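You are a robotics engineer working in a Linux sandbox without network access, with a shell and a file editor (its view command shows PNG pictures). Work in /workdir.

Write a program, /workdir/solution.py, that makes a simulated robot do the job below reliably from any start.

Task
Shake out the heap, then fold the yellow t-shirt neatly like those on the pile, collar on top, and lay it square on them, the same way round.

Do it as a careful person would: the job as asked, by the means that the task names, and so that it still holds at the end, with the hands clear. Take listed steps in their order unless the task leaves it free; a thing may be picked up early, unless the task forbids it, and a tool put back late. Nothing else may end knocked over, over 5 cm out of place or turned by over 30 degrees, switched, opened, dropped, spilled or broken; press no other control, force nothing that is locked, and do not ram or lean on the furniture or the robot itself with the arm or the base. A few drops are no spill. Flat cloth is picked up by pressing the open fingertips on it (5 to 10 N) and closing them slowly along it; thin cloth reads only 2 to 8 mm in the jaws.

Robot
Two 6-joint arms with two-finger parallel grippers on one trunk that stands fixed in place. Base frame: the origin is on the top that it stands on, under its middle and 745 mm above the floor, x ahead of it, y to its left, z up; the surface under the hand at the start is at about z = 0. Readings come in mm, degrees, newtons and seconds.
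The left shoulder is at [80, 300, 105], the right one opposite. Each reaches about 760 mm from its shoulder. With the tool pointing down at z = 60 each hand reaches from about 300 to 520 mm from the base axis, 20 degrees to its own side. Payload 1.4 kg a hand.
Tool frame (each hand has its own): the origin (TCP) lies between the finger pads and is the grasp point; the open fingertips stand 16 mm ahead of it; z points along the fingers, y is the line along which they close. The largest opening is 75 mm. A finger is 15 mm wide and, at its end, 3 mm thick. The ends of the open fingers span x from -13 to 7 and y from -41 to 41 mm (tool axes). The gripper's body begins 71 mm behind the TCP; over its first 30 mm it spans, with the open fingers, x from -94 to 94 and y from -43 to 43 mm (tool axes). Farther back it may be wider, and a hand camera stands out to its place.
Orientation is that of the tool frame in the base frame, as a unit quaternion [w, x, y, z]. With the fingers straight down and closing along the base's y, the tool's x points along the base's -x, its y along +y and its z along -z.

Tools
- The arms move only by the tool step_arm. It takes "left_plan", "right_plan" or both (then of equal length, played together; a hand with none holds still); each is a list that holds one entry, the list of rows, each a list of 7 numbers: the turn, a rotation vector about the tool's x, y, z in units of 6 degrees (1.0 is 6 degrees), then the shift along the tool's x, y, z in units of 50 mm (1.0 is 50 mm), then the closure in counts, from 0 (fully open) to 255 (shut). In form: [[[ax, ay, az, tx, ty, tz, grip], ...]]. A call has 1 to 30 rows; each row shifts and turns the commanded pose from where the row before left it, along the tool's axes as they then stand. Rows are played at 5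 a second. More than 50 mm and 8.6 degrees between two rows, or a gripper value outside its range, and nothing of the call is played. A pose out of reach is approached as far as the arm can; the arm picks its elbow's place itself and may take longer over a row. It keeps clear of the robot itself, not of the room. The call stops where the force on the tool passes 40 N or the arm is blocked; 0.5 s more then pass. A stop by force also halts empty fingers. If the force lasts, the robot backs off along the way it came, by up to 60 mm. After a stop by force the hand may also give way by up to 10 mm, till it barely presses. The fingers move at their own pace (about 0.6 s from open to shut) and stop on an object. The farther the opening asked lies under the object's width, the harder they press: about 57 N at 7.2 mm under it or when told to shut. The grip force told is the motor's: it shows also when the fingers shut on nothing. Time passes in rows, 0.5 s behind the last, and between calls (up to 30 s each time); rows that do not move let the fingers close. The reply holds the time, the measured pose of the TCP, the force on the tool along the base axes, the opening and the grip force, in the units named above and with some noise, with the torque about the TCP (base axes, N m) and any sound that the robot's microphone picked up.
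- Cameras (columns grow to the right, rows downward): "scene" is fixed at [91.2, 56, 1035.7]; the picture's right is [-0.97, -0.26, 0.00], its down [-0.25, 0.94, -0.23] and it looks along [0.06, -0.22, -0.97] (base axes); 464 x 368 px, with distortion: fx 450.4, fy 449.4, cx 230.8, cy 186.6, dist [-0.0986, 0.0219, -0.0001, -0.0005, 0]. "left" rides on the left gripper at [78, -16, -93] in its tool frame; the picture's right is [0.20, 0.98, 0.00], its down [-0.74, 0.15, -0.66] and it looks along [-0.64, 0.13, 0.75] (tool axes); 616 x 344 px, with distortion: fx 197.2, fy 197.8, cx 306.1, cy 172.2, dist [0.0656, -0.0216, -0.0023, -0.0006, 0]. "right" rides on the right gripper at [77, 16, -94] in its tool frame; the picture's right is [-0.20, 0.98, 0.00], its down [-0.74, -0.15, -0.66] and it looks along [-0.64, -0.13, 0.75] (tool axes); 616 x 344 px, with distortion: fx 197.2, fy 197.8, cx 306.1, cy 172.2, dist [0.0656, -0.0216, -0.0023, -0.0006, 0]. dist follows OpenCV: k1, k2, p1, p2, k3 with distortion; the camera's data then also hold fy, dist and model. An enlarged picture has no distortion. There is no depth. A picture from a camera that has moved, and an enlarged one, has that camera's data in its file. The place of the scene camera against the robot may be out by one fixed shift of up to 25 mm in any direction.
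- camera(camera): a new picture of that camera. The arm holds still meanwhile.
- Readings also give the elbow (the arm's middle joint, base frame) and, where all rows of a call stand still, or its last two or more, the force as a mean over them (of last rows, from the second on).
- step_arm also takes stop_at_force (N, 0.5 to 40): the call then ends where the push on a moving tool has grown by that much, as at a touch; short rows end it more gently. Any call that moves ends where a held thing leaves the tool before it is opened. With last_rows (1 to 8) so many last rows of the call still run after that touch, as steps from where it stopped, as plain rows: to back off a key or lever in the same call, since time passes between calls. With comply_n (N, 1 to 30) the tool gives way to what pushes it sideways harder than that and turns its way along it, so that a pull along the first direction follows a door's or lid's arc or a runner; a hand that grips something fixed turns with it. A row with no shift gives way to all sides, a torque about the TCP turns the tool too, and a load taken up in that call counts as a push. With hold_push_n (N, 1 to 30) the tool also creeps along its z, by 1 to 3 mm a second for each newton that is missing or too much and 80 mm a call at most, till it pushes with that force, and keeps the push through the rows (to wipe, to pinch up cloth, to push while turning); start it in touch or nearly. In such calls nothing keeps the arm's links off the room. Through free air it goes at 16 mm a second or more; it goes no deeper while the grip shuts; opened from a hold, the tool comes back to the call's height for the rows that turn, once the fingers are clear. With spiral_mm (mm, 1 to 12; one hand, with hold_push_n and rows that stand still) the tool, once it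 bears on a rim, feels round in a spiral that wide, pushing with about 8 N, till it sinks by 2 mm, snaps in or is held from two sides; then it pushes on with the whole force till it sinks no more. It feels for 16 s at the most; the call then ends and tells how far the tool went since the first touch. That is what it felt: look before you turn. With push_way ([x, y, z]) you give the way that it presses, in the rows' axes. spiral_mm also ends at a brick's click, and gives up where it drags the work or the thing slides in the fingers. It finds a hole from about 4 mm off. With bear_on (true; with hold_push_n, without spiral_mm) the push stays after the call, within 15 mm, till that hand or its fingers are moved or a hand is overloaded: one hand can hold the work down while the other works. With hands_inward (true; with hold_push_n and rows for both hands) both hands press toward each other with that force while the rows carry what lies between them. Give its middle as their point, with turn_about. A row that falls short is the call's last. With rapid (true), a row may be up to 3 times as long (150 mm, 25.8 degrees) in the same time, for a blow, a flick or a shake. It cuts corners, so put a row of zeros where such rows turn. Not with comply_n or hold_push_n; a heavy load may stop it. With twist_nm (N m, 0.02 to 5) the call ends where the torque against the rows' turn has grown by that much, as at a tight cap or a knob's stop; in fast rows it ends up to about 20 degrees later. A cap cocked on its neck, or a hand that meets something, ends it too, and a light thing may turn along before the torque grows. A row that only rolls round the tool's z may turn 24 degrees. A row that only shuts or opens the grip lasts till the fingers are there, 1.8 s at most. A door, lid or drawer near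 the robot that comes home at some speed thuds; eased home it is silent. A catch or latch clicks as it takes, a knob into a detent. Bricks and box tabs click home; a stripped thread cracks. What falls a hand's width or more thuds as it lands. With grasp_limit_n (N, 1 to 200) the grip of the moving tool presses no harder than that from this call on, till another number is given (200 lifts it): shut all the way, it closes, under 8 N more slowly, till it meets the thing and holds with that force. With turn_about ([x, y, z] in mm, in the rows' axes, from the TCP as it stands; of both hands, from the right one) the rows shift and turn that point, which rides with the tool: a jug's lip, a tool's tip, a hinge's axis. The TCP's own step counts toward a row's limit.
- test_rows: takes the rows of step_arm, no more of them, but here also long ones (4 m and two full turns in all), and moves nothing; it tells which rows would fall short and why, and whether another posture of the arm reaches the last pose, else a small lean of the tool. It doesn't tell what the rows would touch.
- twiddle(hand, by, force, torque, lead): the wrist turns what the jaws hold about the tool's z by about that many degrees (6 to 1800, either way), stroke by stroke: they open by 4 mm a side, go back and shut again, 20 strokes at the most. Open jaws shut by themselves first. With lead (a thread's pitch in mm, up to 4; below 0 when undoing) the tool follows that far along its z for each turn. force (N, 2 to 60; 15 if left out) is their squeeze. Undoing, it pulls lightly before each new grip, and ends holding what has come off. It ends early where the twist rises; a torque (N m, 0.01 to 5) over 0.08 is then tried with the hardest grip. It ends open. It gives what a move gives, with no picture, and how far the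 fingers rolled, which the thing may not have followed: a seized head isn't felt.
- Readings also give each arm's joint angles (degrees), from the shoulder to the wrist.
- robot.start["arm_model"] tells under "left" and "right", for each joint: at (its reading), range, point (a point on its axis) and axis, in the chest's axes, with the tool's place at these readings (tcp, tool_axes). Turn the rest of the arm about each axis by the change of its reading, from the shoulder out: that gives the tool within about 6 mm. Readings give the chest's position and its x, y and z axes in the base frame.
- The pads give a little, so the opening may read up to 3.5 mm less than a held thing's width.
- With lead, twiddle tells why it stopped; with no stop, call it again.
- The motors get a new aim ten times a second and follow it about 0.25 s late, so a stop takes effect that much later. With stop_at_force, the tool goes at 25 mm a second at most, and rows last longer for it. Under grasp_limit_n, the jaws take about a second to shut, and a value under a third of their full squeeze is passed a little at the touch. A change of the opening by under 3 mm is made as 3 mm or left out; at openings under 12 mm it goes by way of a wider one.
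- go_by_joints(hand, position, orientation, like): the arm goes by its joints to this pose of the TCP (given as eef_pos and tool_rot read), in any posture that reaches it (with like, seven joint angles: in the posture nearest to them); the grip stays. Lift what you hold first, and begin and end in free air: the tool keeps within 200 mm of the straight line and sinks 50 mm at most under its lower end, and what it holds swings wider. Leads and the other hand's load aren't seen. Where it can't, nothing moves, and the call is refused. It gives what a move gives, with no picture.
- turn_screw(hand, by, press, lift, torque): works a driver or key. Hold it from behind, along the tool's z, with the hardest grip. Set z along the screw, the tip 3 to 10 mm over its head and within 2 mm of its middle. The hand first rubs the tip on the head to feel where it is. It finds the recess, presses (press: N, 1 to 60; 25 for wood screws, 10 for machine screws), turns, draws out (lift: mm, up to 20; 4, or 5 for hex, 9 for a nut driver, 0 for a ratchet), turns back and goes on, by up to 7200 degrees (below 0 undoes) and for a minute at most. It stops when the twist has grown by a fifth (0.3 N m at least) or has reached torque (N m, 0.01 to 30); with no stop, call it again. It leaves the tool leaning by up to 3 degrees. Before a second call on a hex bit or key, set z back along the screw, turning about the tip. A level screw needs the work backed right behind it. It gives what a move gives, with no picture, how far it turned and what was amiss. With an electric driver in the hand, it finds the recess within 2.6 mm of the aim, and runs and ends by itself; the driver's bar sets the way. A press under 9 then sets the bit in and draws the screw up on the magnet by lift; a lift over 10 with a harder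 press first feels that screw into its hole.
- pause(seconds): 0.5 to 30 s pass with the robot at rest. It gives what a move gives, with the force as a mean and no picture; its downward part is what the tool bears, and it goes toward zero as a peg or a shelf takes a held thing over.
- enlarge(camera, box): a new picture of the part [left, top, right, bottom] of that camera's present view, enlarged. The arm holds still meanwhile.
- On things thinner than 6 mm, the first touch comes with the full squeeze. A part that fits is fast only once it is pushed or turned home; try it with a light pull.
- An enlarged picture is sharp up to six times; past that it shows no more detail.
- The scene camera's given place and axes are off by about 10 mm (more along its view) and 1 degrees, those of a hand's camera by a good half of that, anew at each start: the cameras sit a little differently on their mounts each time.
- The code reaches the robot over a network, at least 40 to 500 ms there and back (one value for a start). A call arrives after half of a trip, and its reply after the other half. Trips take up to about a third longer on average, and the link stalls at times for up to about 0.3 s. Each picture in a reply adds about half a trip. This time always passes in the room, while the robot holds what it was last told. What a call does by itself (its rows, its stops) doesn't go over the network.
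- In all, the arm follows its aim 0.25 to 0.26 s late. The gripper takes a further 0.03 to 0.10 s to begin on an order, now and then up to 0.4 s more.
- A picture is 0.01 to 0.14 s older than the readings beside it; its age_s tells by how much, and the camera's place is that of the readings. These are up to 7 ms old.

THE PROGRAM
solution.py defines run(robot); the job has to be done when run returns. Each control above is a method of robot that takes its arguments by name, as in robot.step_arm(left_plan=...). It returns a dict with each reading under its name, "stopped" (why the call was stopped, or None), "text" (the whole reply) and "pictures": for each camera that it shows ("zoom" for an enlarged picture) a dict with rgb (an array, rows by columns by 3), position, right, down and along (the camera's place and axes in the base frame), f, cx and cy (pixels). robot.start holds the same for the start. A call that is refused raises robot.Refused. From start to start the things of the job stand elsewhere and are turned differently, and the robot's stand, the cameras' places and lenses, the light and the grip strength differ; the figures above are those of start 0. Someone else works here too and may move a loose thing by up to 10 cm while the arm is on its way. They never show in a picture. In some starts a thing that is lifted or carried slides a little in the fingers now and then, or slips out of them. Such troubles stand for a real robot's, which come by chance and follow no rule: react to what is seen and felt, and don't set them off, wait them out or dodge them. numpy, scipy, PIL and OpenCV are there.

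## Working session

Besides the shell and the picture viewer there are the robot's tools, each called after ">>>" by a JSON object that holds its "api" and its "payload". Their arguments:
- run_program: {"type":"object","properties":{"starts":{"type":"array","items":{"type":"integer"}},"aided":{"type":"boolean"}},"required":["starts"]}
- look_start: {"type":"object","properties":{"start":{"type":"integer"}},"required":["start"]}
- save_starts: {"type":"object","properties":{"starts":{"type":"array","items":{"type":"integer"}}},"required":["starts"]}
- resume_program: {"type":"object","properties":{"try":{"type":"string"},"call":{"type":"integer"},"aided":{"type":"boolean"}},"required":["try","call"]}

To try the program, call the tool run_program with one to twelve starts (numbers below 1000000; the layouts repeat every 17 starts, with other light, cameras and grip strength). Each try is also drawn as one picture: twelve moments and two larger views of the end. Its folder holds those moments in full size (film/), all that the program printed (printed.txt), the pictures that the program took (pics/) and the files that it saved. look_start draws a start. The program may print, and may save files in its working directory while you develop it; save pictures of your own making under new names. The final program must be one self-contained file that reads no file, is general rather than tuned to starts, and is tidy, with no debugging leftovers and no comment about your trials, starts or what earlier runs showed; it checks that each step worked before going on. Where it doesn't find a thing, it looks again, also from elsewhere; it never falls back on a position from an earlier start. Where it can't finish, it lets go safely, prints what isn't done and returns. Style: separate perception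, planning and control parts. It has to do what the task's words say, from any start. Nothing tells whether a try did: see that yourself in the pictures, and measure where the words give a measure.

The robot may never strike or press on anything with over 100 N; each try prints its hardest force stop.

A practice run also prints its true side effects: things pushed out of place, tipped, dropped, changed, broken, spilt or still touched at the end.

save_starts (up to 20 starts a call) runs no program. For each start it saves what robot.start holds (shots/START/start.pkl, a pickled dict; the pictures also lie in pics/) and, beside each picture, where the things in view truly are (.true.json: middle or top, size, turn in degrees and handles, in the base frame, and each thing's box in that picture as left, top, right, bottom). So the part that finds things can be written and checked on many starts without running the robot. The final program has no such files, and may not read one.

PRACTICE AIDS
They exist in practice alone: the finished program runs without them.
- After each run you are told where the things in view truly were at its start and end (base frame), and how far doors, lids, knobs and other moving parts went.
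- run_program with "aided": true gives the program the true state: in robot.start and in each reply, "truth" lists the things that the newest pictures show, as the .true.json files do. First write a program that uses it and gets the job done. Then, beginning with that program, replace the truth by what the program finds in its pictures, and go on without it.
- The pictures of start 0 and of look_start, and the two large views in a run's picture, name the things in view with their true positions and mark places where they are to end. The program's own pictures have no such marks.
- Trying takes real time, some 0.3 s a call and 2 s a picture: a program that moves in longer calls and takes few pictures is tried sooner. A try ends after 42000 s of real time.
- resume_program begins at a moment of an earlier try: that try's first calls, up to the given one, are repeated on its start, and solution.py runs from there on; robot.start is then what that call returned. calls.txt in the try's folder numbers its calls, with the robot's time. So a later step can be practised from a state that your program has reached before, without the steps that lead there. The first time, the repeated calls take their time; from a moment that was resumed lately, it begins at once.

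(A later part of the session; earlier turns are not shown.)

```bash
cd /workdir; cat src/i_plans.py
```

```text
from c_reach import *
from g_shirt import *
# =============================================================================
# Planning: grips, and the courses along which the cloth is carried
# =============================================================================
# A move is (grip, course); a course lists the fingertips' x, y and z and how far the cloth has been turned.

CORNER_INSET, OVERHANG, STROKE_ROOM, FOLD_SPANS = 15.0, 15.0, 25.0, (135.0, 150.0, 120.0)
RELEASE_LEAN, TAUT = 45.0, 13.0
# Row by row as the fingers shut, the shares that are left of a grip's opening, sweep and roll.
CLOSING = np.array([(1, 1, 1), (0.85, 0.6, 0.4), (0.62, 0.35, 0.2), (0.4, 0.15, 0.05), (0.18, 0.03, 0), (0, 0.01, 0), (0, 0, 0)])
ARC = np.array([(0.08, 0.3), (0.3, 0.62), (0.5, 0.7), (0.7, 0.6), (0.92, 0.22), (1.0, 0.0)])


class Bite(NamedTuple):
    """How far in an edge is gripped, how far the hand dips for it, and the least that its layers read in the jaws."""
    depth: float
    dip: float
    gap: float


HEM, FLANK, PACKET = Bite(26, 1.5, 1.7), Bite(22, 2.0, 1.3), Bite(37, 8.5, 4.5)
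DOUBLE_HEM, DOUBLE_FLANK = Bite(34, 6.0, 2.9), Bite(30, 4.5, 2.9)


class Grip:
    """A pinch whose fingertips come down on both sides of `point` and meet there."""
    sweep, dip, roll, skid, gap = 0.0, 0.0, 0.0, 0.0, EMPTY_GAP

    def __init__(self, point, outward, opening=42.0, slack=(-45, 45), z=0.0):
        self.point, self.outward, self.opening, self.slack, self.z = np.asarray(point, float), unit(outward), opening, slack, z

    def spins(self, hand):
        heading = bearing(self.point - foot(hand))
        return [heading + wrap(bearing(self.outward) + quarter - heading) for quarter in (90, -90)]

    def sense(self, spin):
        return np.sign(direction(spin + 90) @ self.outward)

    def choices(self, cell, hand, spin):
        sense = self.sense(spin)
        return cell.choices(hand, at_height(self.point, self.z), spin, self.slack, [-sense * (self.dip + self.roll)],
                            stroke=(sense * self.sweep, sense * self.roll))

    def widening(self, closed):
        """How much farther the fingers must open to pass the edge when the pinch ends in this pose."""
        return obliquity(closed[3] - bearing(self.outward) - 90) if self.sweep else 1.0

    def width(self, closed):
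        return min(self.opening * self.widening(closed), OPEN)

    def closing(self, closed, more_dip=0.0):
        """The poses from where the open fingers come down to where they are shut."""
        sense, sweep = self.sense(closed[3]), self.sweep * self.widening(closed)
        cants = (self.dip + more_dip + self.roll * (1 - CLOSING[:, 2:])) / self.widening(closed)
        poses = stroked(np.tile(closed, (len(CLOSING), 1)), sense * sweep * CLOSING[:, 1:2], sense * (self.dip + self.roll - cants))
        poses[:, :2] -= self.skid * (closed[4:] @ direction(closed[3])) * direction(closed[3])
        return poses + sweep * np.radians(cants[0]) * CLOSING[:, :1] * UP


class Scoop(Grip):
    """A grip that takes all layers at an edge: one finger holds them down, the other sweeps in along the table.

    The hand dips towards the sweeping finger, and rolls farther that way as friction bends the wrist back.
    """
    roll, run_up = 6.0, 11.0

    def __init__(self, edge, outward, bite, slack=(-36, 36)):
        super().__init__(edge - bite.depth * unit(outward), outward, bite.depth + self.run_up, slack)
        self.sweep, self.dip, self.gap = self.opening / 2, bite.dip, bite.gap


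class SlantScoop(Scoop):
    """A scoop that meets its edge aslant, and so must allow for the mm that the fingertips skid for each degree of tilt."""
    run_up, skid = 17.0, 0.25


def by_hand(grips):
    return dict(zip(SIDE, sorted(grips, key=lambda grip: -grip.point[1])))


def tip_grips(cloth, skirt, askew):
    """Pairs of grips at the tips of the outline, the likeliest to be the cuffs first.

    On a heap those are the outermost sharp tips. A shirt that was held `askew`, by a cuff and the opposite corner of the
    hem, lies with its other cuff farthest ahead.
    """
    tips = cloth.tips(45)
    if len(tips) < 2:
        raise Setback("the shirt shows no tips to hold it by")
    sharp = np.array([point for point, _, _ in tips[:max(sum(share < 0.345 for _, _, share in tips), 2)]])
    wanted = sharp[[sharp[:, 1].argmax(), sharp[:, 1].argmin()]]
    if skirt:
        wanted = skirt.place(CUFF * [[1, 1], [1, -1]])
    elif askew:
        far = max((point for point, _, _ in tips), key=lambda point: point[0])
        wanted = [far, max(wanted, key=lambda point: np.linalg.norm(point - far))]
    pairs = [pair for pair in itertools.combinations(tips, 2) if np.linalg.norm(pair[0][0] - pair[1][0]) > 120]
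    pairs.sort(key=lambda pair: cdist(wanted, [pair[0][0], pair[1][0]]).min(1).sum())
    return [by_hand(Grip(point - 11 * outward, outward) for point, outward, _ in pair) for pair in pairs[:5]]


def corner_grip(cloth, frame, side, slack):
    """A grip at a corner of the hem; `slack` is how far the hand may turn towards and away from the flank."""
    corner, down, aside = frame.place([0, side * HALF_WIDTH]), frame.way([-1, 0]), frame.way([0, side])
    near = [tip for tip, _, _ in cloth.tips(25) if np.linalg.norm(tip - corner) < 28]
    corner = near[0] if near else cloth.edge(corner, unit(down + aside))
    flank = cloth.edge(corner - 22 * down, aside, 3.0)
    return Scoop(cloth.edge(flank - 12 * aside, down, 3.0), down, HEM, side * np.array(slack))


def hem_grips(cloth, frame, slack):
    return dict(zip(SIDE, (corner_grip(cloth, frame, side, slack) for side in ((1, -1) if abs(frame.heading) < 120 else (-1, 1)))))


def flank_grips(cloth, frame, side):
    """Grips at both ends of a flank: at the hem and under the sleeve."""
    outward = frame.way([0, side])
    edge = cloth.edge(frame.place([225, side * HALF_WIDTH]), outward, 4.0, 30.0)
    return corner_grip(cloth, frame, side, (45, -45)), Scoop(edge, outward, HEM, (-45, 45))


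def fold_line_grips(cloth, frame, side, inset):
    """Grips at the hem and at the shoulder, on the line along which that side is folded."""
    up = frame.way([1, 0])
    hem = cloth.edge(frame.place([0, side * HEM_FOLD]), -up, 3.0)
    shoulder = cloth.edge(frame.place([407, side * (SIDE_FOLD - 4)]), up, 3.0)
    return Scoop(hem, -up, HEM._replace(depth=21)), Grip(shoulder - inset * up, frame.way([-0.35, side]))


def fold_edge_grips(cloth, frame, side, slack):
    """Grips at both ends of a side's fold; the hands may turn by `slack`."""
    outward, hem = frame.way([0, side]), frame.local(cloth.edge(frame.place([0, side * (HEM_FOLD - 20)]), frame.way([-1, 0])))[0]
    edges = [cloth.edge(frame.place([u, side * fold_line(u)]), outward, 5.0, 30.0) for u in (hem + 13, 380)]
    return by_hand(Scoop(edge, outward, DOUBLE_FLANK, (-slack, slack)) for edge in edges)


def crosswise(frame):
    return abs(frame.heading) > 45


def fold_over(grip, target, z):
    """The move that carries a grip over the line halfway to its target."""
    share, rise = ARC.T[:, :, None]
    way = target - grip.point
    return grip, np.hstack([grip.point + share * way, rise * np.linalg.norm(way) / 2 + grip.z + share * (z - grip.z), 0 * share])


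def side_fold(cloth, frame, side):
    """The moves that fold in what lies beyond one side's fold line, at the sleeve and nearest to the hem."""
    (u, v), outward, moves = (frame.local(cloth.outline) * [1, side]).T, frame.way([0, side]), []
    beyond = v - fold_line(u)
    for upper in (True, False):
        zone = u > CROSS_FOLD + 15 if upper else u < CROSS_FOLD - 45
        overhang = beyond[zone].max(initial=0)
        if overhang > OVERHANG + 5 * (not upper):
            tip = u[zone & (beyond > overhang - min(40, 0.4 * overhang))]
            at = min((tip.min() + tip.max()) / 2, np.inf if upper else tip.min() + 22)
            edge = cloth.edge(frame.place([at, side * (fold_line(at) + overhang)]), outward)
            grip = Scoop(edge, outward, FLANK._replace(depth=np.clip(0.35 * overhang, FLANK.depth, 27)))
            held = frame.local(grip.point)
            line = min(fold_line(at) + (5 if upper else -3), side * held[1] - 14)
            ahead = (15 if crosswise(frame) else -13) * upper
            moves.append(fold_over(grip, frame.place([held[0] + ahead, 2 * side * line - held[1]]), 13.0))
    return moves


def flanks(cloth, frame, u):
    """The v of both edges of a shirt whose sides are folded in."""
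    edges = frame.local([cloth.edge(frame.place([u, side * fold_line(u)]), frame.way([0, side])) for side in (1, -1)])
    return np.clip(abs(edges[:, 1]), fold_line(u) - 8, fold_line(u) + 14) * [1, -1]


def end_grip(frame, edge, bite, slack):
    """A grip on one side of the folded shirt's lower end; the hand may turn by `slack` to make room for the other."""
    return Scoop(edge, frame.way([-1, 0]), bite, np.sign(frame.local(edge)[1]) * np.array([27, -slack]))


def flank_grip(cloth, frame, side):
    """A grip near the hem that sweeps in aslant over the folded flank."""
    edge = cloth.edge(frame.place([22, side * HEM_FOLD]), frame.way([0, side]), 4.0, 30.0)
    return SlantScoop(edge, frame.way([-1, side]), DOUBLE_FLANK, side * np.array([9, -18]))


def cross_folds(cloth, frame):
    """Pairs of moves that lay the hem over to the shoulders and draw it taut, the best for the shirt's heading first."""
    places = flanks(cloth, frame, 35.0) - [CORNER_INSET, -CORNER_INSET]
    at_hem = [end_grip(frame, cloth.edge(frame.place([0, v]), frame.way([-1, 0])), DOUBLE_HEM, 63) for v in places]
    options = [(at_hem, 4.0, 428.0), ([flank_grip(cloth, frame, side) for side in (1, -1)], 4.0, 412.0)]
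    for grips, spread, hem in options[::-1 if crosswise(frame) else 1]:
        held = frame.local([grip.point for grip in grips])
        half = np.ptp(held[:, 1]) / 2 + spread
        yield [fold_over(grip, frame.place([hem - u, side * half]), 17.0) for grip, u, side in zip(grips, held[:, 0], (1, -1))]


def stacking(cloth, frame, pile, span):
    """The moves that lift the folded shirt by its fold and lay it on the pile, its other face up."""
    middle, places = flanks(cloth, frame, CROSS_FOLD + 45).mean(), (span / 2, -span / 2)
    fold = frame.local([cloth.edge(frame.place([CROSS_FOLD, middle + v]), frame.way([-1, 0])) for v in places])[:, 0].mean()
    held, turn = fold + PACKET.depth, wrap(pile.heading + 180 - frame.heading)
    drop, end = LENGTH - held, held + (CROSS_FOLD - fold) / 2 - 9
    lift = [(*frame.place([held + ahead, middle]), z, 0) for ahead, z in ((8, 35), (55, 125), (80, PILE_TOP + drop + 12))]
    lay = [(*pile.place([end + ahead, 0]), PILE_TOP + z, turn)
           for ahead, z in ((drop + 30, drop + 12), (drop + 26, drop - 38), (0.63 * drop, 0.52 * drop), (50, 50), (0, 18))]
    course = np.vstack([lift, np.linspace(lift[-1], lay[0], 5)[1:-1], lay])
    spreads = np.r_[1.0, np.full(len(course) - 1, 1 + TAUT / span)]
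    aside = np.pad(spreads * direction(frame.heading + course[:, 3] + 90), ((0, 2), (0, 0))).T
    return [(end_grip(frame, frame.place([fold, middle + v]), PACKET, 45), course + v * aside) for v in places]


def sequence(*stages):
    return {hand: [stage[hand] for stage in stages] for hand in stages[0]}


def pinches(cell, now, grips):
    """For each way round of the hands, the poses in which they can make their grips, as (cost, poses), cheapest first."""
    ways = [[(hand, grip.choices(cell, hand, spin)) for spin in grip.spins(hand)] for hand, grip in grips.items()]
    return [cell.matches(dict(choices), now) for choices in itertools.product(*ways)]


def approach(cell, now, poses, height=135.0):
    """Legs that bring the hands to a little above these poses."""
    for rise in (60, 40):
        up = cell.rows({**now, **poses}, {hand: [p + rise * UP] for hand, p in poses.items()}, (), 80, 20)
        legs = up and cell.route(now, {hand: up[hand][-1] for hand in poses}, height)
        if legs:
            return legs
    raise NoWay(f"no clear path for the {' and '.join(poses)} hand")


def along_course(hand, closed, end, course):
    """Poses along a course, changing evenly from the one at the pinch to the one at its end."""
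    travel = np.cumsum(np.linalg.norm(np.diff(np.vstack([closed[:3], course[:, :3]]), axis=0), axis=1))
    total, poses = course[-1, 3], []
    for (*point, turn), share in zip(course[:-1], travel / travel[-1]):
        heading = bearing(point[:2] - foot(hand))
        spin = (1 - share) * (closed[3] + turn) + share * (end[3] + turn - total)
        lean = (1 - share) * turned(closed[4:], turn) + share * turned(end[4:], turn - total)
        poses.append([*point, np.clip(spin, heading - 104, heading + 104), *lean])
    return np.vstack([on_tips(poses), end])


def leaving(held, way, opening, climb):
    """The poses of a hand that has opened towards one side, has stroked on that way, climbing, and has risen."""
    closing = tool_axes(held)[:, 1]
    ahead = np.r_[np.sign(closing[:2] @ way) * closing[:2], np.zeros(4)]
    return held + opening * (np.c_[[0.5, 0.96, 1.08]] * ahead + abs(closing[2]) / 2 * UP) + np.c_[[1 + climb / 2, 1.5 + climb, 46]] * UP


def corrected(path, grip, course, held):
    """A path that ends where the cloth belongs which is really held, rather than the grip's point."""
    miss, way = np.clip(held - grip.point, -11, 11), unit(course[0, :2] - grip.point)
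    shift = np.linspace(miss, turned(miss - 2 * (miss @ way) * way, course[-1, 3]), len(path))
    return path + np.pad(shift, ((0, 0), (0, 4)))


def landings(cell, hand, grip, closed, course):
    """The choices of poses in which to let go at the end of a course: the mirror image of the pinch is best."""
    *tip, turn = course[-1]
    back = unit(grip.point - course[0, :2])
    sense, skew = grip.sense(closed[3]), round(2 * wrap(closed[3] - bearing(back) - 90, 180))
    lean = closed[4:] + (RELEASE_LEAN - closed[4:] @ back) * back
    return cell.choices(hand, np.array(tip), closed[3] + turn - skew, (min(skew, 0) - 27, max(skew, 0) + 27),
                        sense * np.array([48, 34, 18, 0, -18, -36]), turned(lean, turn), (-sense * STROKE_ROOM, 0.0))


def carries(cell, now, moves, pace):
    """Ways to make one move, or two at once, best first, as (grips, poses at the pinch, paths, courses) by hand."""
    options = []
    for hands in itertools.permutations(SIDE, len(moves)):
        grips, courses = (dict(zip(hands, part)) for part in zip(*moves))
        for found in pinches(cell, now, grips):
            for cost, closed in found[:21:20]:
                choices = {hand: landings(cell, hand, grips[hand], closed[hand], courses[hand]) for hand in hands}
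                options += [(cost + more, grips, courses, closed, end) for more, end in cell.matches(choices, now)[:1]]
    for cost, grips, courses, closed, end in sorted(options, key=lambda option: option[0])[:4]:
        keys = {hand: along_course(hand, closed[hand], end[hand], courses[hand]) for hand in grips}
< truncated lines 278-313 >
...   heading, radius = bearing(xy - foot(hand)), np.linalg.norm(xy - foot(hand))
    lean = np.interp(z, [0, 140, 330, 460], [np.interp(radius, [160, 280, 520, 650], [-12, 16, 16, 45]), 45, 85, 100])
    if under_shelf:
        heading = np.interp(z, [200, 400], [heading, SIDE[hand] * np.interp(xy[1] * SIDE[hand], [-50, 120], [-15, 20])])
    roll = np.interp(z, [100, 350], [100, 70 if under_shelf else 103])
    return on_tips([*xy, z, heading + np.clip(spin - heading, -roll, roll), *(lean * direction(heading))])


class Hang:
    """Both hands holding the cloth, their fingertips `span` apart."""

    def __init__(self, cell, span, spins):
        self.cell, self.span, self.spins = cell, span, spins

    def pair(self, middle, z, turn=0.0):
        return {hand: holding(hand, middle + side * self.span / 2 * direction(90 + turn), z, self.spins[hand] + turn,
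                              side != self.cell.open_side) for hand, side in SIDE.items()}

    def aside(self, widest=0.0):
        """The y of the hands' middle that keeps them from under the shelf."""
        return self.cell.open_side * max(widest / 2 - 118, self.span / 2 - 110)

    def aloft(self, x, z, widest=0.0):
        return self.pair([x, self.aside(widest)], z)

    def laying(self, now, lay):
        """Paths that shake the cloth, lower its edge to the table, and lay it out by drawing the hands back."""
        side = self.cell.open_side
        shaking = [self.aloft(575, z) for z in (max(lay.length, 370), 460) * lay.shakes]
        for more, inward in ((0, 0), (15, 0), (15, 15), (30, 15), (50, 25), (80, 35)):
            x, stages = lay.x + more, []
            for ahead, z in ((620, max(lay.length + 35, 400)), (620, lay.length + 14), (620 - lay.sweep, lay.length - 18),
                             (min(x + 200, 770 - lay.sweep - 0.85 * lay.length), 158), (x + 55, 42), (x, 4)):
                y = lay.y - inward + (ahead - x) * np.tan(np.radians(lay.slant))
                y = max(y, side * self.aside()) if z > 295 else y
                stages.append(self.pair([ahead, side * y], z, side * lay.slant))
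            paths = self.cell.rows(now, sequence(*shaking, *stages), (), [120] * len(shaking) + [25, 40, 35] + [lay.pace] * 3, 24)
            if paths:
                return paths
        raise Setback("no way to lay the shirt down")


def draping(cell, now, hand):
    """A path that draws cloth which hangs from one hand across the middle of the table, towards that hand's side."""
    side = SIDE[hand]
    for top in (300, 220, 150):
        keys = [holding(hand, np.array([x, y * side]), z, now[hand][3], side != cell.open_side)
                for x, y, z in ((400, 60, top), (360, -110, top), (340, 120, 130), (340, 250, 6))]
        paths = cell.rows(now, {hand: keys}, (), 60, 20)
        if paths:
            return paths
    raise NoWay("no way to lay the shirt down")


def lifts(cell, now, grips, widest):
    """Ways to hold the cloth up by two grips, best first, as (grips, poses at the pinch, paths, hang)."""
    between = grips["left"].point - grips["right"].point
    middle, turn = grips["left"].point - between / 2, wrap(90 - bearing(between))
    options = []
    for found in pinches(cell, now, grips):
        ranked = []
        for cost, closed in found:
            spins = {hand: np.clip(closed[hand][3] + turn, -35 * side - 85, -35 * side + 85) for hand, side in SIDE.items()}
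            ranked.append((cost + sum(((spins[hand] - closed[hand][3] - turn) / 60)**2 for hand in SIDE), closed, spins))
        options += sorted(ranked, key=lambda option: option[0])[:25:8]
    for _, closed, spins in sorted(options, key=lambda option: option[0])[:8]:
        hang = Hang(cell, max(np.linalg.norm(between) + (-15 if widest else 10), 180), spins)
        raised = {hand: p + 55 * UP for hand, p in closed.items()}
        for x, z in ((480, 255), (410, 145)):
            places = np.linspace([*middle, 55, -turn], [x, middle[1] / 2, z, -turn / 3], 2 + int(abs(turn) / 40))[1:]
            stages = [hang.pair(place[:2], *place[2:]) for place in places]
            paths = cell.rows(closed, sequence(raised, *stages, hang.aloft(535, 330), hang.aloft(565, HANG_HEIGHT, widest)),
                              (), 85, 22)
            if paths:
                yield grips, closed, paths, hang


# =============================================================================
# Planning: poses for looking and for being seen
# =============================================================================

PILE_RADIUS = 150.0


def park_pose(hand):
    return pose([450.0, 310.0 * SIDE[hand]], 120.0, 0.0, 68.0)


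def showing_pose(cell, hand, tip, lean_bearing, camera, other):
    """A pose that shows the fingertips to the camera past the gripper's body, or None."""
    heading = bearing(tip[:2] - foot(hand))
    grid = np.array([(heading + spin, heading + way, size) for spin in range(-90, 91, 30) for way in range(-160, 161, 20)
                     for size in range(30, 81, 8)])
    poses = on_tips(np.c_[np.tile(tip, (len(grid), 1)), grid[:, 0], (grid[:, 2] * direction(grid[:, 1])).T])
    sight = np.einsum("nij,i->nj", tool_axes(poses), unit(camera - tip))
    clear = np.degrees(np.arccos(-sight[:, 2])) > np.where(sight[:, 0] < -0.2, 62, 50)
    lowest = (cell.obstacle(hand, poses)[0][:, 3:8, 2] - BALL_RADII[3:8]).min(1)
    fine = clear & (lowest > tip[2] + 25) & (cell.strain(hand, poses, other) < 0.5)
    fine &= cell.strain(hand, poses - 65 * UP, other) < 0.5
    cost = grid[:, 2] / 20 + abs(grid[:, 1] - heading - lean_bearing) / 50 + abs(grid[:, 0] - heading) / 120
    return poses[fine][cost[fine].argmin()] if fine.any() else None


def camera_angles(cell, hand, poses, points):
    """For each pose, the lines from the hand's camera to the points, and how far down and aside they lie in its view."""
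    sights = points - cell.obstacle(hand, poses)[0][:, None, CAMERA_BALL]
    x, y, z = np.moveaxis(sights @ tool_axes(poses), -1, 0)
    return sights, np.degrees(np.arctan2(0.2 * SIDE[hand] * y - x, z)), np.degrees(np.arctan2(abs(y), np.hypot(x, z)))


def viewing_poses(cell, hand, point, radius, other):
    """Poses in which the hand's camera has a circle in view beyond the fingertips, the steepest view first."""
    heading = bearing(point - foot(hand))
    grid = np.reshape(np.meshgrid(range(-150, 101, 50), range(-150, 151, 50), (170, 230, 290, 350), range(-90, 91, 45),
                                  range(0, 61, 15), range(-30, 31, 15)), (6, -1)).T
    poses = np.c_[point + turned(grid[:, :2], heading), grid[:, 2], heading + grid[:, 3], turned(grid[:, 4:], heading)]
    poses = poses[cell.strain(hand, poses, other) < 0.2]
    sights, down, aside = camera_angles(cell, hand, poses, at_height(point + radius * direction(np.arange(0, 360, 45)).T, PILE_TOP))
    beyond = np.maximum.reduce([2 * (2 - down), down - 42, aside - 44, 0 * down]).max(1)
    middle = sights.mean(1)
    return poses[np.argsort(np.hypot(*middle[:, :2].T) / -middle[:, 2] + beyond / 8)][:30:3]


def survey_poses(cell, hand, now, points, outward, count):
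    """A tour of poses, as unlike as can be, from which the hand's camera looks down on a corner of the shirt's edge."""
    poses = np.random.default_rng(0).uniform([130, -220, 80, -105, -45, -45], [570, 360, 190, 105, 45, 45], (8000, 6))
    poses[:, 1] *= SIDE[hand]
    poses[:, 3] += np.degrees(np.arctan2(*(poses[:, :2] - foot(hand)).T[::-1]))
    poses = poses[cell.strain(hand, poses, cell.obstacle(OTHER[hand], now[OTHER[hand]])) == 0]
    sights, down, aside = camera_angles(cell, hand, poses, points)
    shown = (down > 2) & (down < np.where(aside > 28, 75, 35)) & (aside < 52)
    shown &= np.linalg.norm(sights, axis=-1) < -2.2 * sights[..., 2]
    worth = np.linalg.eigvalsh(np.einsum("np,pi,pj->nij", shown, outward[:, :2], outward[:, :2])) @ [1.0, 0.1]
    poses = poses[np.argsort(-worth)[:np.clip((worth > 12).sum(), 60, 300)]]
    angles = joint_angles(hand, poses[:, :3], tool_axes(poses))[0]
    apart, chosen, tour = cdist(angles, angles), [0], [0]
    while len(chosen) < count:
        chosen.append(apart[chosen].min(0).argmax())
    while len(tour) < count:
        tour.append(min(set(chosen) - set(tour), key=apart[tour[-1]].item))
    return poses[tour]


# =============================================================================
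# Planning: sliding the pile
# =============================================================================

BOARD, GYRATION = np.array([270.0, 220.0]), 115.0
STAND_OFF, PUSH_CANTS, PUSH_LENGTH, PUSH_LAG = 35.0, (24.0, 17.0, 10.0), 190.0, 8.0


def pile_places(cloth, pile):
    """Places beside the folded shirt to which the pile could be slid, best first."""
    side = np.sign(pile.place(FOLDED_MIDDLE)[1] - cloth.centre[1])
    heading = pile.heading - np.clip(wrap(pile.heading + 4, 180), -24, 24)
    corners = FOLDED_MIDDLE + BOARD / 2 * [[1, 1], [1, -1], [-1, 1], [-1, -1]]
    for turn, ahead, room in itertools.product((0, 15, -15), (0, 30, -30), (15, 50)):
        x = 390 + 25 * direction(heading)[0] + ahead
        breadth = abs(Frame([x, 0], heading + turn, FOLDED_MIDDLE).place(corners)[:, 1]).max()
        yield Frame([x, side * ((cloth.outline[:, 1] * side).max() + breadth + room)], heading + turn, FOLDED_MIDDLE)


def clearing(cloth, pile, side):
    """Moves to choose from that draw a shirt off the pile, which stands on that side; none if it lies clear of the board."""
    points = np.argwhere(cloth.inside[::15, ::15] > 14) * 15 + MAP_ORIGIN
    beyond = (abs(pile.local(points) - FOLDED_MIDDLE) - BOARD / 2).max(1)
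    if not (beyond < 10).any():
        return []
    on_top = sorted(points[beyond < -45], key=lambda point: -side * point[1])[:24:6]
    beside = points[beyond > 45][np.argsort(beyond[beyond > 45])][:24:6]
    grips = [Grip(point, (0, side), slack=(-90, 90), z=z) for part, z in ((on_top, PILE_TOP + 6), (beside, 0.0)) for point in part]
    y = np.clip(pile.place(FOLDED_MIDDLE)[1] - side * 400, -220, 220)
    return [[fold_over(grip, np.array([340, y]), 40.0)] for grip in grips]


def slide_corner(start, goal):
    """Where the pile's middle turns on its way round the front of the arm's foot."""
    ends = [frame.place(FOLDED_MIDDLE) for frame in (start, goal)]
    outer = max(ends, key=lambda point: abs(point[1]))
    return np.array([np.clip(290.0, outer[0], max(ends[0][0], ends[1][0])), outer[1]])


def gliding(cell, hand, tips, spins, cants):
    """Poses that take the fingertips through these points, one pose a row, in the easiest of several ways.

    Each way has its own list of spins, one for each point, and its own cant.
    """
    options = []
    for way, cant in zip(spins, cants):
        found = [cell.choices(hand, tip, spin, cants=[cant]) for tip, spin in zip(tips, way)]
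        if all(len(poses) for poses, _ in found):
            options.append((sum(costs[0] for _, costs in found), np.array([poses[0, 0] for poses, _ in found])))
    if not options:
        raise NoWay("no way to slide the pile")
    keys = min(options, key=lambda option: option[0])[1]
    rows = np.r_[0, np.cumsum(spacing({hand: keys}, 15.0, 5.0) + 1e-6)]
    ticks = np.r_[0.0, 0.08, 0.16, 0.28, 0.5, np.linspace(min(1, rows[-1]), rows[-1], 1 + int(rows[-1]))]
    return resample(keys, np.interp(ticks, rows, range(len(keys))))


def dragging(cell, hand, start, goal):
    """Poses that press on the pile's middle and take it from one frame to another."""
    first, corner, last = start.place(FOLDED_MIDDLE), slide_corner(start, goal), goal.place(FOLDED_MIDDLE)
    travel = np.r_[0, np.cumsum(np.linalg.norm(np.diff([first, corner, last], axis=0), axis=1) + 1e-6)]
    shares = np.linspace(0, 1, 2 + int(travel[-1] / 45))
    points = resample(np.array([first, corner, last]), np.interp(shares * travel[-1], travel, range(3)))
    spins = bearing(points.mean(0) - foot(hand)) + np.c_[-60:61:30] + (shares - 0.5) * wrap(goal.heading - start.heading)
    return gliding(cell, hand, at_height(points, PILE_TOP), spins, np.zeros(5))


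def heading_after(heading, lever, shift):
    """The board's heading once a fingertip at that lever from its middle has pushed it by `shift`."""
    for _ in range(12):
        heading += np.degrees(turned(lever, heading + 90) @ shift / 12 / (GYRATION**2 + lever @ lever))
    return heading


def passes_foot(start, goal):
    """Whether the board keeps off the plate of the arm's foot on the straight way between two frames."""
    first, last = start.place(FOLDED_MIDDLE), goal.place(FOLDED_MIDDLE)
    corners = [(96.0, y * np.sign(last[1])) for y in (200, 300, 400)]
    frames = [Frame(first + share * (last - first), start.heading + share * wrap(goal.heading - start.heading))
              for share in np.linspace(0, 0.9, 19)]
    return all((abs(frame.local(corners)) - BOARD / 2).max(1).min() > 22 for frame in frames)


def waypoint(pile, home):
    """The frame to which the pile is pushed next: its home, or a place ahead of that on the way round the arm's foot."""
    x, y = home.place(FOLDED_MIDDLE)
    if abs(pile.place(FOLDED_MIDDLE)[1]) > abs(y) - 40:
        return home
    goals = [Frame([x + ahead, y], home.heading, FOLDED_MIDDLE) for ahead in range(0, 260, 10)]
    return next((goal for goal in goals if passes_foot(pile, goal)), goals[-1])


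def push_stroke(pile, target):
    """The fingertips' points and headings for one push on the board's edge towards a frame, and where that leaves the pile."""
    way = pile.local(target.place(FOLDED_MIDDLE)) - FOLDED_MIDDLE
    side = 90 * round(bearing(way) / 90)
    inward, length = direction(side), np.linalg.norm(way)
    length /= np.ceil(length / PUSH_LENGTH)
    goal = Frame(pile.place(FOLDED_MIDDLE + length * direction(np.clip(bearing(way), side - 25, side + 25))),
                 pile.heading + np.clip(wrap(target.heading - pile.heading), -length / 9, length / 9), FOLDED_MIDDLE)
    contacts = FOLDED_MIDDLE - inward * BOARD / 2 + np.c_[-72:73:4] * direction(side + 90)
    contact = min(contacts, key=lambda contact: abs(
        heading_after(pile.heading, contact - FOLDED_MIDDLE, goal.place(contact) - pile.place(contact)) - goal.heading))
    points = np.vstack([pile.place(contact - STAND_OFF * inward), np.linspace(pile.place(contact), goal.place(contact + PUSH_LAG * inward), 4)])
    return points, side + np.r_[pile.heading, np.linspace(pile.heading, goal.heading, 4)], goal


def pushing(cell, hands, points, headings):
    """The first of the hands that can make a push with its fingertips ahead of its body, and its poses."""
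    for cant, hand in itertools.product(PUSH_CANTS, hands):
        arm = bearing(points.mean(0) - foot(hand))
        spins = [headings - headings[2] + arm + wrap(headings[2] + quarter - arm) for quarter in (-90, 90)]
        with contextlib.suppress(NoWay):
            return hand, gliding(cell, hand, at_height(points, 0.0), spins, (cant, -cant))
    raise NoWay("no way to push the pile")
```

```bash
cd /workdir; cat src/h_moves.py; cat src/j_job.py
```

```text
from f_station import *
# =============================================================================
# Control: handling the cloth and the pile
# =============================================================================

PILE_PRESS, TABLE_PRESS, STUCK = 25.0, 3.0, 14.0


def stiffness(hand, point):
    """How many newtons the fingertips press for each mm that they are aimed below the table."""
    return np.interp(np.linalg.norm(point[:2] - foot(hand)), [170, 260, 350, 450, 560], [4.5, 2.8, 2.4, 1.8, 1.0])


class Handler:
    """Pinches cloth, and hangs, lays and carries it; slides the pile."""

    def __init__(self, station):
        self.station, self.arms, self.cell = station, station.arms, station.cell
        self.alarmed = False

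    def press(self, poses, force, opening=None):
        """Sets the fingertips down at these poses, pressing with about that force."""
        arms, stiff = self.arms, {hand: stiffness(hand, p) for hand, p in poses.items()}
        paths = {hand: np.vstack([arms.now[hand], (arms.now[hand] + p) / 2, p + np.c_[[14, 5, 2 - force / stiff[hand]]] * UP])
                 for hand, p in poses.items()}
        for _ in range(4):
            with contextlib.suppress(Bumped):
                arms.play(paths, opening)
            amiss = {hand: force - arms.force(hand)[2] for hand in poses}
            paths = {hand: arms.now[hand] - np.c_[[0, min(0.8 * lack / stiff[hand], 6)]] * UP
                     for hand, lack in amiss.items() if not -5 < lack < 3.5}
            if not paths:
                return

    def hover(self, poses, opening, height=135.0):
        """Brings the hands over these poses."""
        for paths in approach(self.cell, self.arms.now, poses, height):
            self.arms.play(paths, opening)

    def lag(self, hand, grip):
        """How far the fingertips trail their aim in the direction of the grip's sweep, as a shift that would make up for it."""
        aim = self.arms.now[hand]
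        inward = -grip.sense(aim[3]) * direction(aim[3] + 90)
        return (tips_of(aim) - tips_of(self.arms.measured(hand)))[:2] @ inward, np.r_[inward, np.zeros(4)]

    def shut(self, grips, paths, opening):
        """Shuts the fingers along the paths; where the sweeping one sticks to the table, it is eased until it slides."""
        arms, scoops = self.arms, [hand for hand in paths if grips[hand].sweep]
        paths = {hand: path - path[0] + arms.now[hand] for hand, path in paths.items()}
        before = {hand: self.lag(hand, grips[hand])[0] for hand in scoops}
        arms.play({hand: path[:3] for hand, path in paths.items()}, {hand: opening[hand] * CLOSING[1:3, 0] for hand in paths})
        for _ in range(3):
            easing = {}
            for hand in scoops:
                lag, inward = self.lag(hand, grips[hand])
                short = lag - before[hand] - (arms.now[hand] - paths[hand][2]) @ inward
                self.station.robot.note('mid', hand, round(before[hand], 1), round(lag, 1), 'short', round(short, 1), arms.force(hand), arms.gap(hand))  # DEV
                if short > STUCK:
                    rise = 0.35 * max(arms.force(hand)[2], 6) / stiffness(hand, arms.now[hand])
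                    easing[hand] = arms.now[hand] + np.c_[[0, 0.7, 1]] * rise * UP + np.c_[[0, 0, 0.4]] * short * inward
            if not easing:
                break
            arms.play(easing)
        fade = np.linspace(1, [0, 0, 0.5, 0, 0, 0], len(CLOSING) - 2)
        arms.play({hand: path[2:] + fade * (arms.now[hand] - path[2]) for hand, path in paths.items()},
                  {hand: opening[hand] * CLOSING[3:, 0] for hand in paths})

    def pinch(self, grips, closed):
        """Closes the fingers along the table; a hand that gets too few layers tries once more, farther in."""
        arms, hands = self.arms, list(grips)
        paths = {hand: grip.closing(closed[hand]) for hand, grip in grips.items()}
        opening = {hand: grip.width(closed[hand]) for hand, grip in grips.items()}
        middle = np.mean([grip.point for grip in grips.values()], 0)
        for force in (11.0, 13.0):
            landing = {hand: paths[hand][0] for hand in hands}
            if force > 11:
                arms.grip({hand: max(arms.gap(hand), 12.0) for hand in hands})
                self.station.rise(hands, 25.0)
                self.hover(landing, opening, 0.0)
            self.press(landing, force)
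            with contextlib.suppress(Bumped):
                self.shut(grips, {hand: paths[hand] for hand in hands}, opening)
            for hand in hands:
                grip, lag = grips[hand], self.lag(hand, grips[hand])[0]
                self.station.robot.note('pinched', hand, type(grip).__name__, round(grip.opening), 'lag', round(lag, 1), 'gap', arms.gap(hand), tips_of(arms.measured(hand)) - np.r_[grip.point, 0])  # DEV
                inward = 4 * unit(middle - grip.point) - 5 * grip.outward
                more_dip = np.clip((12 - lag) / 4, -2.5, 2.5) * (grip.dip > 0)
                paths[hand] = grip.closing(closed[hand] + np.r_[inward, np.zeros(4)], more_dip)
                opening[hand] += 12.0
            hands = [hand for hand in hands if not arms.holds(hand) or arms.gap(hand) < grips[hand].gap]
            if not hands:
                return
        if any(not arms.holds(hand) or arms.gap(hand) < 0.6 * grips[hand].gap for hand in hands):
            self.let_go({hand: grip.outward for hand, grip in grips.items()})
            raise Missed("the fingers did not catch the cloth")

    def take(self, ways, cloth):
        """Makes the pinch of the first of these ways that the hands can get to, and gives that way."""
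        for way in ways:
            grips, closed = way[:2]
            try:
                self.hover({hand: grip.closing(closed[hand])[0] for hand, grip in grips.items()},
                           {hand: grip.width(closed[hand]) for hand, grip in grips.items()})
            except NoWay:
                continue
            self.alarmed = not self.alarmed and cloth.has_left(self.station.scene())
            if self.alarmed:
                raise Missed("the shirt has been moved")
            self.station.robot.note('take', closed, {h: p[-1] for h, p in way[2].items()})  # DEV
            self.pinch(grips, closed)
            self.station.robot.probe('pinched', closed)  # DEV
            return way
        raise NoWay("the hands cannot get to the cloth")

    def let_go(self, ways, climb=0.0):
        """Opens the fingers so that only the one on the given side moves, strokes the cloth down that way, and lifts them."""
        arms = self.arms
        slipped = [arms.gap(hand) for hand in ways]  # DEV
        self.station.robot.probe('held', ways, True)  # DEV
        for opening in (48, 34, 20, 8):
            keys = {hand: leaving(arms.now[hand], way, opening, climb) for hand, way in ways.items()}
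            opened = {hand: np.linspace(arms.now[hand], poses[0], 4) for hand, poses in keys.items()}
            paths = self.cell.rows({**arms.now, **{hand: poses[0] for hand, poses in keys.items()}},
                                   {hand: poses[1:] for hand, poses in keys.items()}, (), 22.0, 20.0)
            if paths and self.cell.worst_strain(arms.now, opened) < 1.3:
                break
        arms.play(opened, {hand: max(opening, 30) * np.array([0.4, 0.75, 1.0]) + arms.gap(hand) for hand in ways})
        self.station.robot.note('opened', opening, slipped)  # DEV
        self.station.robot.probe('opened', ways)  # DEV
        if paths:
            arms.play(paths)
        else:
            self.station.rise(ways)

    def put_down(self):
        """Lowers what the hands may still hold, and lets go of it."""
        arms = self.arms
        hands = list(filter(arms.holds, SIDE))
        if not hands:
            return
        with contextlib.suppress(NoWay, Slipped):
            if len(hands) == 1 and arms.now[hands[0]][2] > 150:
                self.station.park([OTHER[hands[0]]])
                arms.play(draping(self.cell, arms.now, hands[0]))
        with contextlib.suppress(Slipped):
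            self.station.rise(hands, min(PILE_TOP + 50 - min(arms.now[hand][2] for hand in hands), -1.0))
        arms.grip({hand: 40.0 for hand in hands})
        self.station.rise(hands)

    def carry(self, options, cloth, pace=45.0, climb=0.0):
        """Makes the first set of simultaneous moves that can be made; if the cloth slips, it is taken back to where it lay."""
        grips, _, paths, courses = self.take((way for moves in options for way in carries(self.cell, self.arms.now, moves, pace)), cloth)
        better = {hand: corrected(path, grips[hand], courses[hand], tips_of(self.arms.measured(hand))[:2]) for hand, path in paths.items()}
        for share in (1.0, 0.5):
            blend = {hand: path + share * (better[hand] - path) for hand, path in paths.items()}
            if self.cell.worst_strain(self.arms.now, blend) < 1.5:
                paths = blend
                self.station.robot.note('corrected', share, {h: (better[h] - p)[-1, :2] for h, p in paths.items()})  # DEV
                break
        try:
            self.arms.play(paths)
        except (Slipped, Bumped) as trouble:
            with contextlib.suppress(Slipped, Bumped):
                self.arms.play(self.arms.way_back)
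            self.let_go({hand: grip.outward for hand, grip in grips.items()})
            raise Missed(trouble)
        self.let_go({hand: unit(course[-1, :2] - course[-2, :2]) for hand, course in courses.items()}, climb)

    def stretch(self, hang, widest):
        """Draws the raised hands apart until the cloth is taut."""
        hang.span = widest
        self.arms.move(sequence(hang.aloft(565, HANG_HEIGHT)), pace=10, stop_at_force=7)
        left, right = (tips_of(self.arms.measured(hand)) for hand in SIDE)
        hang.span = np.linalg.norm(left - right) - 12

    def shake_out(self, pairs, cloth, lay):
        """Holds the cloth up by the first pair of grips that can be made, shakes it and lays it out."""
        ways = (way for grips in pairs for way in lifts(self.cell, self.arms.now, grips, lay.widest))
        _, _, paths, hang = self.take(ways, cloth)
        try:
            self.arms.play(paths)
            if lay.widest:
                self.stretch(hang, lay.widest)
            self.station.robot.note('span', hang.span)  # DEV
            self.arms.play(hang.laying(self.arms.now, lay))
        except Slipped:
            self.put_down()
            raise
        self.let_go({hand: direction(lay.stroke * side) for hand, side in SIDE.items()})

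    def drag(self, hand, path):
        """Presses the open fingers on the pile and takes it along the path, making up for the arm's give; tells where it got to."""
        arms = self.arms
        self.hover({hand: path[0]}, {hand: OPEN}, 190.0)
        with contextlib.suppress(Bumped):
            arms.play({hand: np.linspace(arms.now[hand], path[0], 4)})
            arms.play({hand: np.vstack([np.tile(path[0], (7, 1)), path])}, hold_push_n=PILE_PRESS)
            for _ in range(2):
                lag = path[-1, :2] - arms.measured(hand)[:2]
                if np.linalg.norm(lag) > 10:
                    self.push_by(hand, lag)
            self.push_by(hand, arms.measured(hand)[:2] - arms.now[hand][:2])
        reached = tips_of(arms.measured(hand))[:2]
        self.station.rise([hand], 65.0)
        arms.settle(hand)
        return reached

    def push_by(self, hand, shift):
        shares = np.linspace(0, 1, 2 + int(np.linalg.norm(shift) / 15))[:, None]
        self.arms.play({hand: self.arms.now[hand] + shares * np.r_[shift, np.zeros(4)]}, hold_push_n=PILE_PRESS)

    def push(self, hand, path, way):
        """Slides the shut fingertips along the table, and takes them back from what they have pushed before they rise."""
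        arms = self.arms
        self.hover({hand: path[0] + 70 * UP}, {hand: 0.0}, 190.0)
        self.press({hand: path[0]}, TABLE_PRESS + 1)
        self.station.robot.note('down', tips_of(arms.measured(hand)), arms.force(hand))  # DEV
        with contextlib.suppress(Bumped):
            arms.play({hand: path - path[0] + arms.now[hand]}, hold_push_n=TABLE_PRESS)
        self.station.robot.note('pushed', tips_of(arms.measured(hand)), tips_of(path[-1]), arms.measured(hand)[3:], path[-1, 3:], arms.force(hand))  # DEV
        self.station.robot.probe('pushed', [hand])  # DEV
        arms.play({hand: arms.now[hand] + np.c_[[0, 15, 35, 45]] * np.r_[-way, 0.4, 0, 0, 0]})
        self.station.rise([hand], 100.0)
        arms.settle(hand)
from h_moves import *
# =============================================================================
# The job
# =============================================================================

PACKET_TOP = PILE_TOP + 28.0
FLAT_FIT, FOLDED_FIT, EDGE_TOLERANCE, SIZE_TOLERANCE, WIDEST_PACKET = 0.62, 0.45, 25.0, 30.0, 206.0
ATTEMPTS = 3


class Job:
    def __init__(self, robot):
        self.station = Station(robot)
        self.handler = Handler(self.station)
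        self.arms, self.cell = self.station.arms, self.station.cell
        self.cloth = self.shape = self.frame = self.fit = None
        self.pile_hand = self.home = self.pile = None
        self.top, self.surveys, self.attempts_left = (pink, PILE_TOP), [9, 7], ATTEMPTS

    def prepare(self):
        self.pile_hand, glimpsed = self.station.spot_pile()
        self.cell.open_side = SIDE[self.pile_hand]
        area, centre = patch_in(self.station.view_from_above(self.pile_hand, glimpsed), *self.top)
        place = centre if area else glimpsed
        self.station.robot.note('pile at', glimpsed, area, centre)  # DEV
        self.station.calibrate(place)
        self.pile = self.find_pile(place)

    def locate(self, shape, guess, shift=80, turn=25):
        """Looks at the shirt, which should have this shape, and tells how well it has."""
        self.cloth, self.shape = self.station.look(15.0 if shape is FOLDED else 4.0), shape
        self.frame, self.fit = match(self.cloth, shape, guess, shift, turn)
        self.station.robot.show(None, self.cloth.rgb, [], [self.cloth.outline, self.frame.place(shape)])  # DEV
        self.station.robot.note('located', self.station.robot.name, self.frame.origin, round(self.frame.heading, 1), round(self.fit, 2), self.cloth.area)  # DEV
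        return self.fit

    def stage(self, number, name):  # DEV
        self.station.robot.stage, self.station.robot.name, self.station.robot.probing = number, name, bool(number)  # DEV
# DEV
    @staticmethod
    def check(fine, trouble):
        if not fine:
            raise Untidy(trouble)

    def wish(self, fine, trouble):
        """A check that is waived in the last attempt."""
        self.check(fine or not self.attempts_left, trouble)

    def insist(self, step, *arguments):
        """Takes a step; where the fingers miss the cloth, looks again and repeats it."""
        for _ in range(3):
            try:
                return step(*arguments)
            except Missed as trouble:
                self.station.robot.note('Missed', trouble)  # DEV
                if self.frame:
                    self.locate(self.shape, self.frame, 110, 15)
        return step(*arguments)

    def hang_by_tips(self, skirt, askew):
        self.cloth, self.frame = self.station.look(), None
        self.station.robot.show('heap', self.cloth.rgb, [grip.point for grip in tip_grips(self.cloth, skirt, askew)[0].values()])  # DEV
        self.handler.shake_out(tip_grips(self.cloth, skirt, askew), self.cloth, BY_CUFFS)
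        return self.locate(pattern(end=295), Frame([480, 45 * self.cell.open_side], 180))

    def hang_by_hem(self):
        self.handler.shake_out([hem_grips(self.cloth, self.frame, slack) for slack in ((9, -27), (54, -63))], self.cloth, BY_HEM)
        return self.locate(pattern(), Frame([155, 0], BY_HEM.slant * self.cell.open_side))

    def hang_by_flank(self):
        side, hands = self.cell.open_side, (self.pile_hand, OTHER[self.pile_hand])
        self.handler.shake_out([dict(zip(hands, flank_grips(self.cloth, self.frame, side)))], self.cloth, BY_FLANK)
        self.locate(SKIRT, Frame([340, 120 * side], -90 * side))

    def survey(self):
        if self.surveys:
            self.station.survey(self.cloth, self.frame, self.surveys.pop(0))
            self.locate(self.shape, self.frame, 30, 5)

    def spread_out(self):
        """Shakes the shirt out by its tips until its hem shows, and then by the hem until all of it lies flat.

        The hands cannot turn the folded shirt right round, so the way that the pile faces decides which face has to be up now.
        """
        askew, face_up = False, abs(self.pile.heading) < 90
        flips = V.get('flips', 0)  # DEV
        for _ in range(10):
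            if _ >= V.get('hangs', 10): break  # DEV
            skirt = self.frame and find_skirt(self.cloth, self.frame)
            try:
                if skirt:
                    self.shape, self.frame = SKIRT, skirt
                    self.survey()
                    self.stage('1', 'hem')  # DEV
                    with contextlib.suppress(NoWay, Missed):
                        if self.insist(self.hang_by_hem) > FLAT_FIT and abs(self.frame.heading) < 12:
                            if flips: flips -= 1; self.stage('', 'flank'); self.insist(self.hang_by_flank); continue  # DEV
                            if (self.cloth.flower is not None) == face_up:
                                return self.survey()
                            self.stage('', 'flank')  # DEV
                            self.insist(self.hang_by_flank)
                        continue
                self.stage('', 'cuff')  # DEV
                self.insist(self.hang_by_tips, skirt, askew)
                askew = True
            except Slipped:
                self.station.robot.note('Slipped')  # DEV
                self.frame, askew = None, False
        raise Setback("the shirt does not come to lie flat")

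    def hang_by_side(self, folded):
        """Lays the shirt out face down, hanging from the line of its first fold, or from that fold if it is there."""
        side, hands = self.cell.open_side, (self.pile_hand, OTHER[self.pile_hand])
        if folded:
            self.handler.shake_out([fold_edge_grips(self.cloth, self.frame, -side, slack) for slack in (18, 36)], self.cloth, BY_FOLD)
        else:
            self.handler.shake_out([dict(zip(hands, fold_line_grips(self.cloth, self.frame, side, inset)))
                                    for inset in (15, 24, 35, 50)], self.cloth, BY_FOLD_LINE)
        return self.locate(without_corner(pattern([-side]), side), Frame([312, 212 * side], -90 * side))

    def turn_over(self):
        self.stage('2', 'sidehang')  # DEV
        for number in range(4):
            self.check(self.insist(self.hang_by_side, number > 0) > FOLDED_FIT, "the shirt did not land flat when it was turned over")
            self.stage(f'2{"abcd"[number]}', 'rehang')  # DEV
            if number < V.get('rehang', 0): continue  # DEV
            spread = lies_spread(self.cloth, self.frame, self.cell.open_side)
            if spread and 288 < self.frame.origin[0] < 332:
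                return
        self.wish(spread, "one side of the shirt stays folded under")

    def fold_side(self, side, folded):
        """Folds in what sticks out on one side, with both hands at once if they can."""
        moves = side_fold(self.cloth, self.frame, side)
        if not moves:
            return
        try:
            self.handler.carry([moves], self.cloth, 40.0, 10.0)
        except NoWay:
            self.station.robot.note('one by one')  # DEV
            for move in moves:
                self.handler.carry([[move]], self.cloth, 40.0, 10.0)
        self.locate(pattern(folded), self.frame, 20, 5)

    def fold_sides(self):
        """Folds both sides over the back; a shirt that lies face up is turned over with the first of them."""
        side = self.cell.open_side
        if self.cloth.flower is None:
            self.stage('2', 'side')  # DEV
            self.insist(self.fold_side, side, [side])
            side = -side
        else:
            self.turn_over()
        self.stage('3', 'side')  # DEV
        self.insist(self.fold_side, side, (1, -1))
        self.stage('', 'tuck')  # DEV
        for side in (-side, side):
            with contextlib.suppress(NoWay, Missed):
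                self.insist(self.fold_side, side, (1, -1))
        self.check(self.fit > FOLDED_FIT, "the sides are not folded in straight")

    def fold_across(self):
        self.handler.carry(cross_folds(self.cloth, self.frame), self.cloth)
        self.check(self.locate(FOLDED, self.frame, 40, 10) > FOLDED_FIT, "the hem did not come to lie on the shoulders")
        self.station.robot.note('packet', np.ptp(self.frame.local(self.cloth.outline), axis=0))  # DEV
        self.wish(np.ptp(self.frame.local(self.cloth.outline)[:, 1]) < WIDEST_PACKET, "the folded shirt is too wide")

    def see_top(self, place):
        colour, z = self.top
        return self.station.look_at_pile(self.pile_hand, place, colour, z - 6)

    def find_pile(self, place):
        """The frame of the pile that stands near a place."""
        for _ in range(3):
            top = self.see_top(place)
            if np.linalg.norm(top.centre - place) < 30:
                break
            place = top.centre
        pile, fit = folded_frame(top, self.pile)
        self.station.robot.show('pile', top.rgb, [top.flower], [top.outline, pile.place(PILED)])  # DEV
        self.station.robot.note('pile', pile.place(FOLDED_MIDDLE), round(pile.heading, 1), round(fit, 2), top.area, pile.local(top.flower), self.station.robot.things())  # DEV
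        return pile

    def way_onto(self, pile):
        """Moves by which the hands can lay the shirt on a pile that stands there, or None."""
        self.cell.pile = pile
        options = (stacking(self.cloth, self.frame, pile, span) for span in FOLD_SPANS)
        return next((moves for moves in options if any(carries(self.cell, self.arms.now, moves, 45.0))), None)

    def off_home(self):
        """How far the pile stands from where it belongs."""
        return np.linalg.norm(self.pile.place(FOLDED_MIDDLE) - self.home.place(FOLDED_MIDDLE)) if self.home else 0.0

    def slide_pile(self, goal):
        self.cell.pile = None
        path, self.pile = dragging(self.cell, self.pile_hand, self.pile, goal), goal
        self.pile = self.find_pile(self.handler.drag(self.pile_hand, path))

    def fetch_pile(self):
        """Slides the pile to where both hands reach it."""
        self.pile = self.find_pile(self.pile.place(FOLDED_MIDDLE))
        self.home = self.home or self.pile
        for goal in itertools.islice(filter(self.way_onto, pile_places(self.cloth, self.pile)), 3):
            self.station.robot.note('goal', goal.place(FOLDED_MIDDLE), goal.heading)  # DEV
            self.slide_pile(goal)
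            if self.way_onto(self.pile):
                return
        raise NoWay("there is no place where both hands reach the pile")

    def lay_on(self):
        self.check(self.fit > FOLDED_FIT, "the folded shirt has come apart")
        moves = self.way_onto(self.pile)
        if not moves:
            raise NoWay("the hands cannot take the shirt to the pile")
        self.handler.carry([moves], self.cloth)
        self.top = (yellow, PACKET_TOP)

    def inspect(self):
        """Whether the shirt lies face up and square on the pile."""
        top = self.see_top(self.pile.place(FOLDED_MIDDLE))
        self.station.robot.show('top', top.rgb, [], [top.outline, self.pile.place(PILED)])  # DEV
        self.station.robot.note('margins', margins(top, self.pile), top.flower is not None and self.pile.local(top.flower), self.station.robot.things())  # DEV
        self.station.robot.close_ups(self)  # DEV
        beyond = margins(top, self.pile)
        if V.get('redo', 0) > ATTEMPTS - 1 - self.attempts_left: return False  # DEV
        return top.flower is not None and abs(beyond).max() < EDGE_TOLERANCE and abs(beyond[:2] + beyond[2:]).max() < SIZE_TOLERANCE

    def return_pile(self):
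        """Pushes the board back to its place stroke by stroke, and looks after each where the top shirt has got to."""
        self.cell.pile = None
        outline = self.pile.local(self.see_top(self.pile.place(FOLDED_MIDDLE)).outline[::8])
        for _ in range(9):
            if self.off_home() < 22:
                break
            points, headings, guess = push_stroke(self.pile, waypoint(self.pile, self.home))
            self.handler.push(*pushing(self.cell, (self.pile_hand, OTHER[self.pile_hand]), points, headings), direction(headings[-1]))
            self.pile = guess
            top = self.see_top(guess.place(FOLDED_MIDDLE))
            seen, fit = match(top, outline, Frame(top.centre, guess.heading, outline.mean(0)), 20, 30)
            if fit > FLAT_FIT or np.linalg.norm(top.centre - guess.place(outline.mean(0))) > 90:
                self.pile = seen
            self.station.robot.show('back', top.rgb, [], [top.outline, self.pile.place(outline)])  # DEV
            self.station.robot.note('back', guess.place(FOLDED_MIDDLE), round(guess.heading), '->', self.pile.place(FOLDED_MIDDLE), round(self.pile.heading), round(fit, 2), self.station.robot.things())  # DEV
        self.station.robot.close_ups(self, 'home')  # DEV
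        if self.off_home() > 40 or abs(wrap(self.pile.heading - self.home.heading)) > 25:
            raise Setback("the pile is not quite back in its place")

    def attempt(self):
        self.attempts_left -= 1
        self.spread_out()
        self.fold_sides()
        self.stage('4', 'half')  # DEV
        self.insist(self.fold_across)
        self.fetch_pile()
        self.stage('5', 'half')  # DEV
        self.insist(self.lay_on)
        self.check(self.inspect(), "the shirt does not lie square on the pile")

    def clear_pile(self):
        """Draws the yellow shirt off the pile."""
        self.cell.pile, self.top, place = self.pile, (yellow, PILE_TOP), self.pile.place(FOLDED_MIDDLE)
        for _ in range(6):
            cloth = self.see_top(place)
            self.station.robot.show('clear', cloth.rgb, [], [cloth.outline, self.pile.place(PILED)])  # DEV
            options = clearing(cloth, self.pile, self.cell.open_side)
            if not options:
                break
            with contextlib.suppress(Missed):
                self.handler.carry(options, cloth)
        self.top = (pink, PILE_TOP)
        self.pile = self.find_pile(place)

    def start_over(self):
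        """Leaves the shirt on the table, and the pile out of the way."""
        self.handler.put_down()
        self.frame = None
        self.stage('', 'over')  # DEV
        if self.off_home() > 40:
            self.clear_pile()
            self.slide_pile(self.home)
        self.cell.pile = None

    def do(self):
        self.prepare()
        while True:
            try:
                return self.attempt()
            except Setback as trouble:
                self.station.robot.note('Setback', trouble)  # DEV
                self.station.robot.trace()  # DEV
                if V.get('once'): raise  # DEV
                if not self.attempts_left:
                    raise
                print(f"Starting over: {trouble}.")
            self.start_over()

    def tidy_up(self):
        self.handler.put_down()
        if V.get('stay'): return  # DEV
        if self.off_home() > 22:
            self.return_pile()


def run(robot):
    job, troubles = Job(robot), []
    robot.job(job)  # DEV
    for part in (job.do, job.tidy_up, job.station.withdraw):
        try:
            part()
        except (Setback, robot.Refused) as trouble:
            robot.trace()  # DEV
            troubles.append(str(trouble))
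    print(f"Not done: {'; '.join(troubles)}." if troubles else "The shirt lies folded on the pile.")
```

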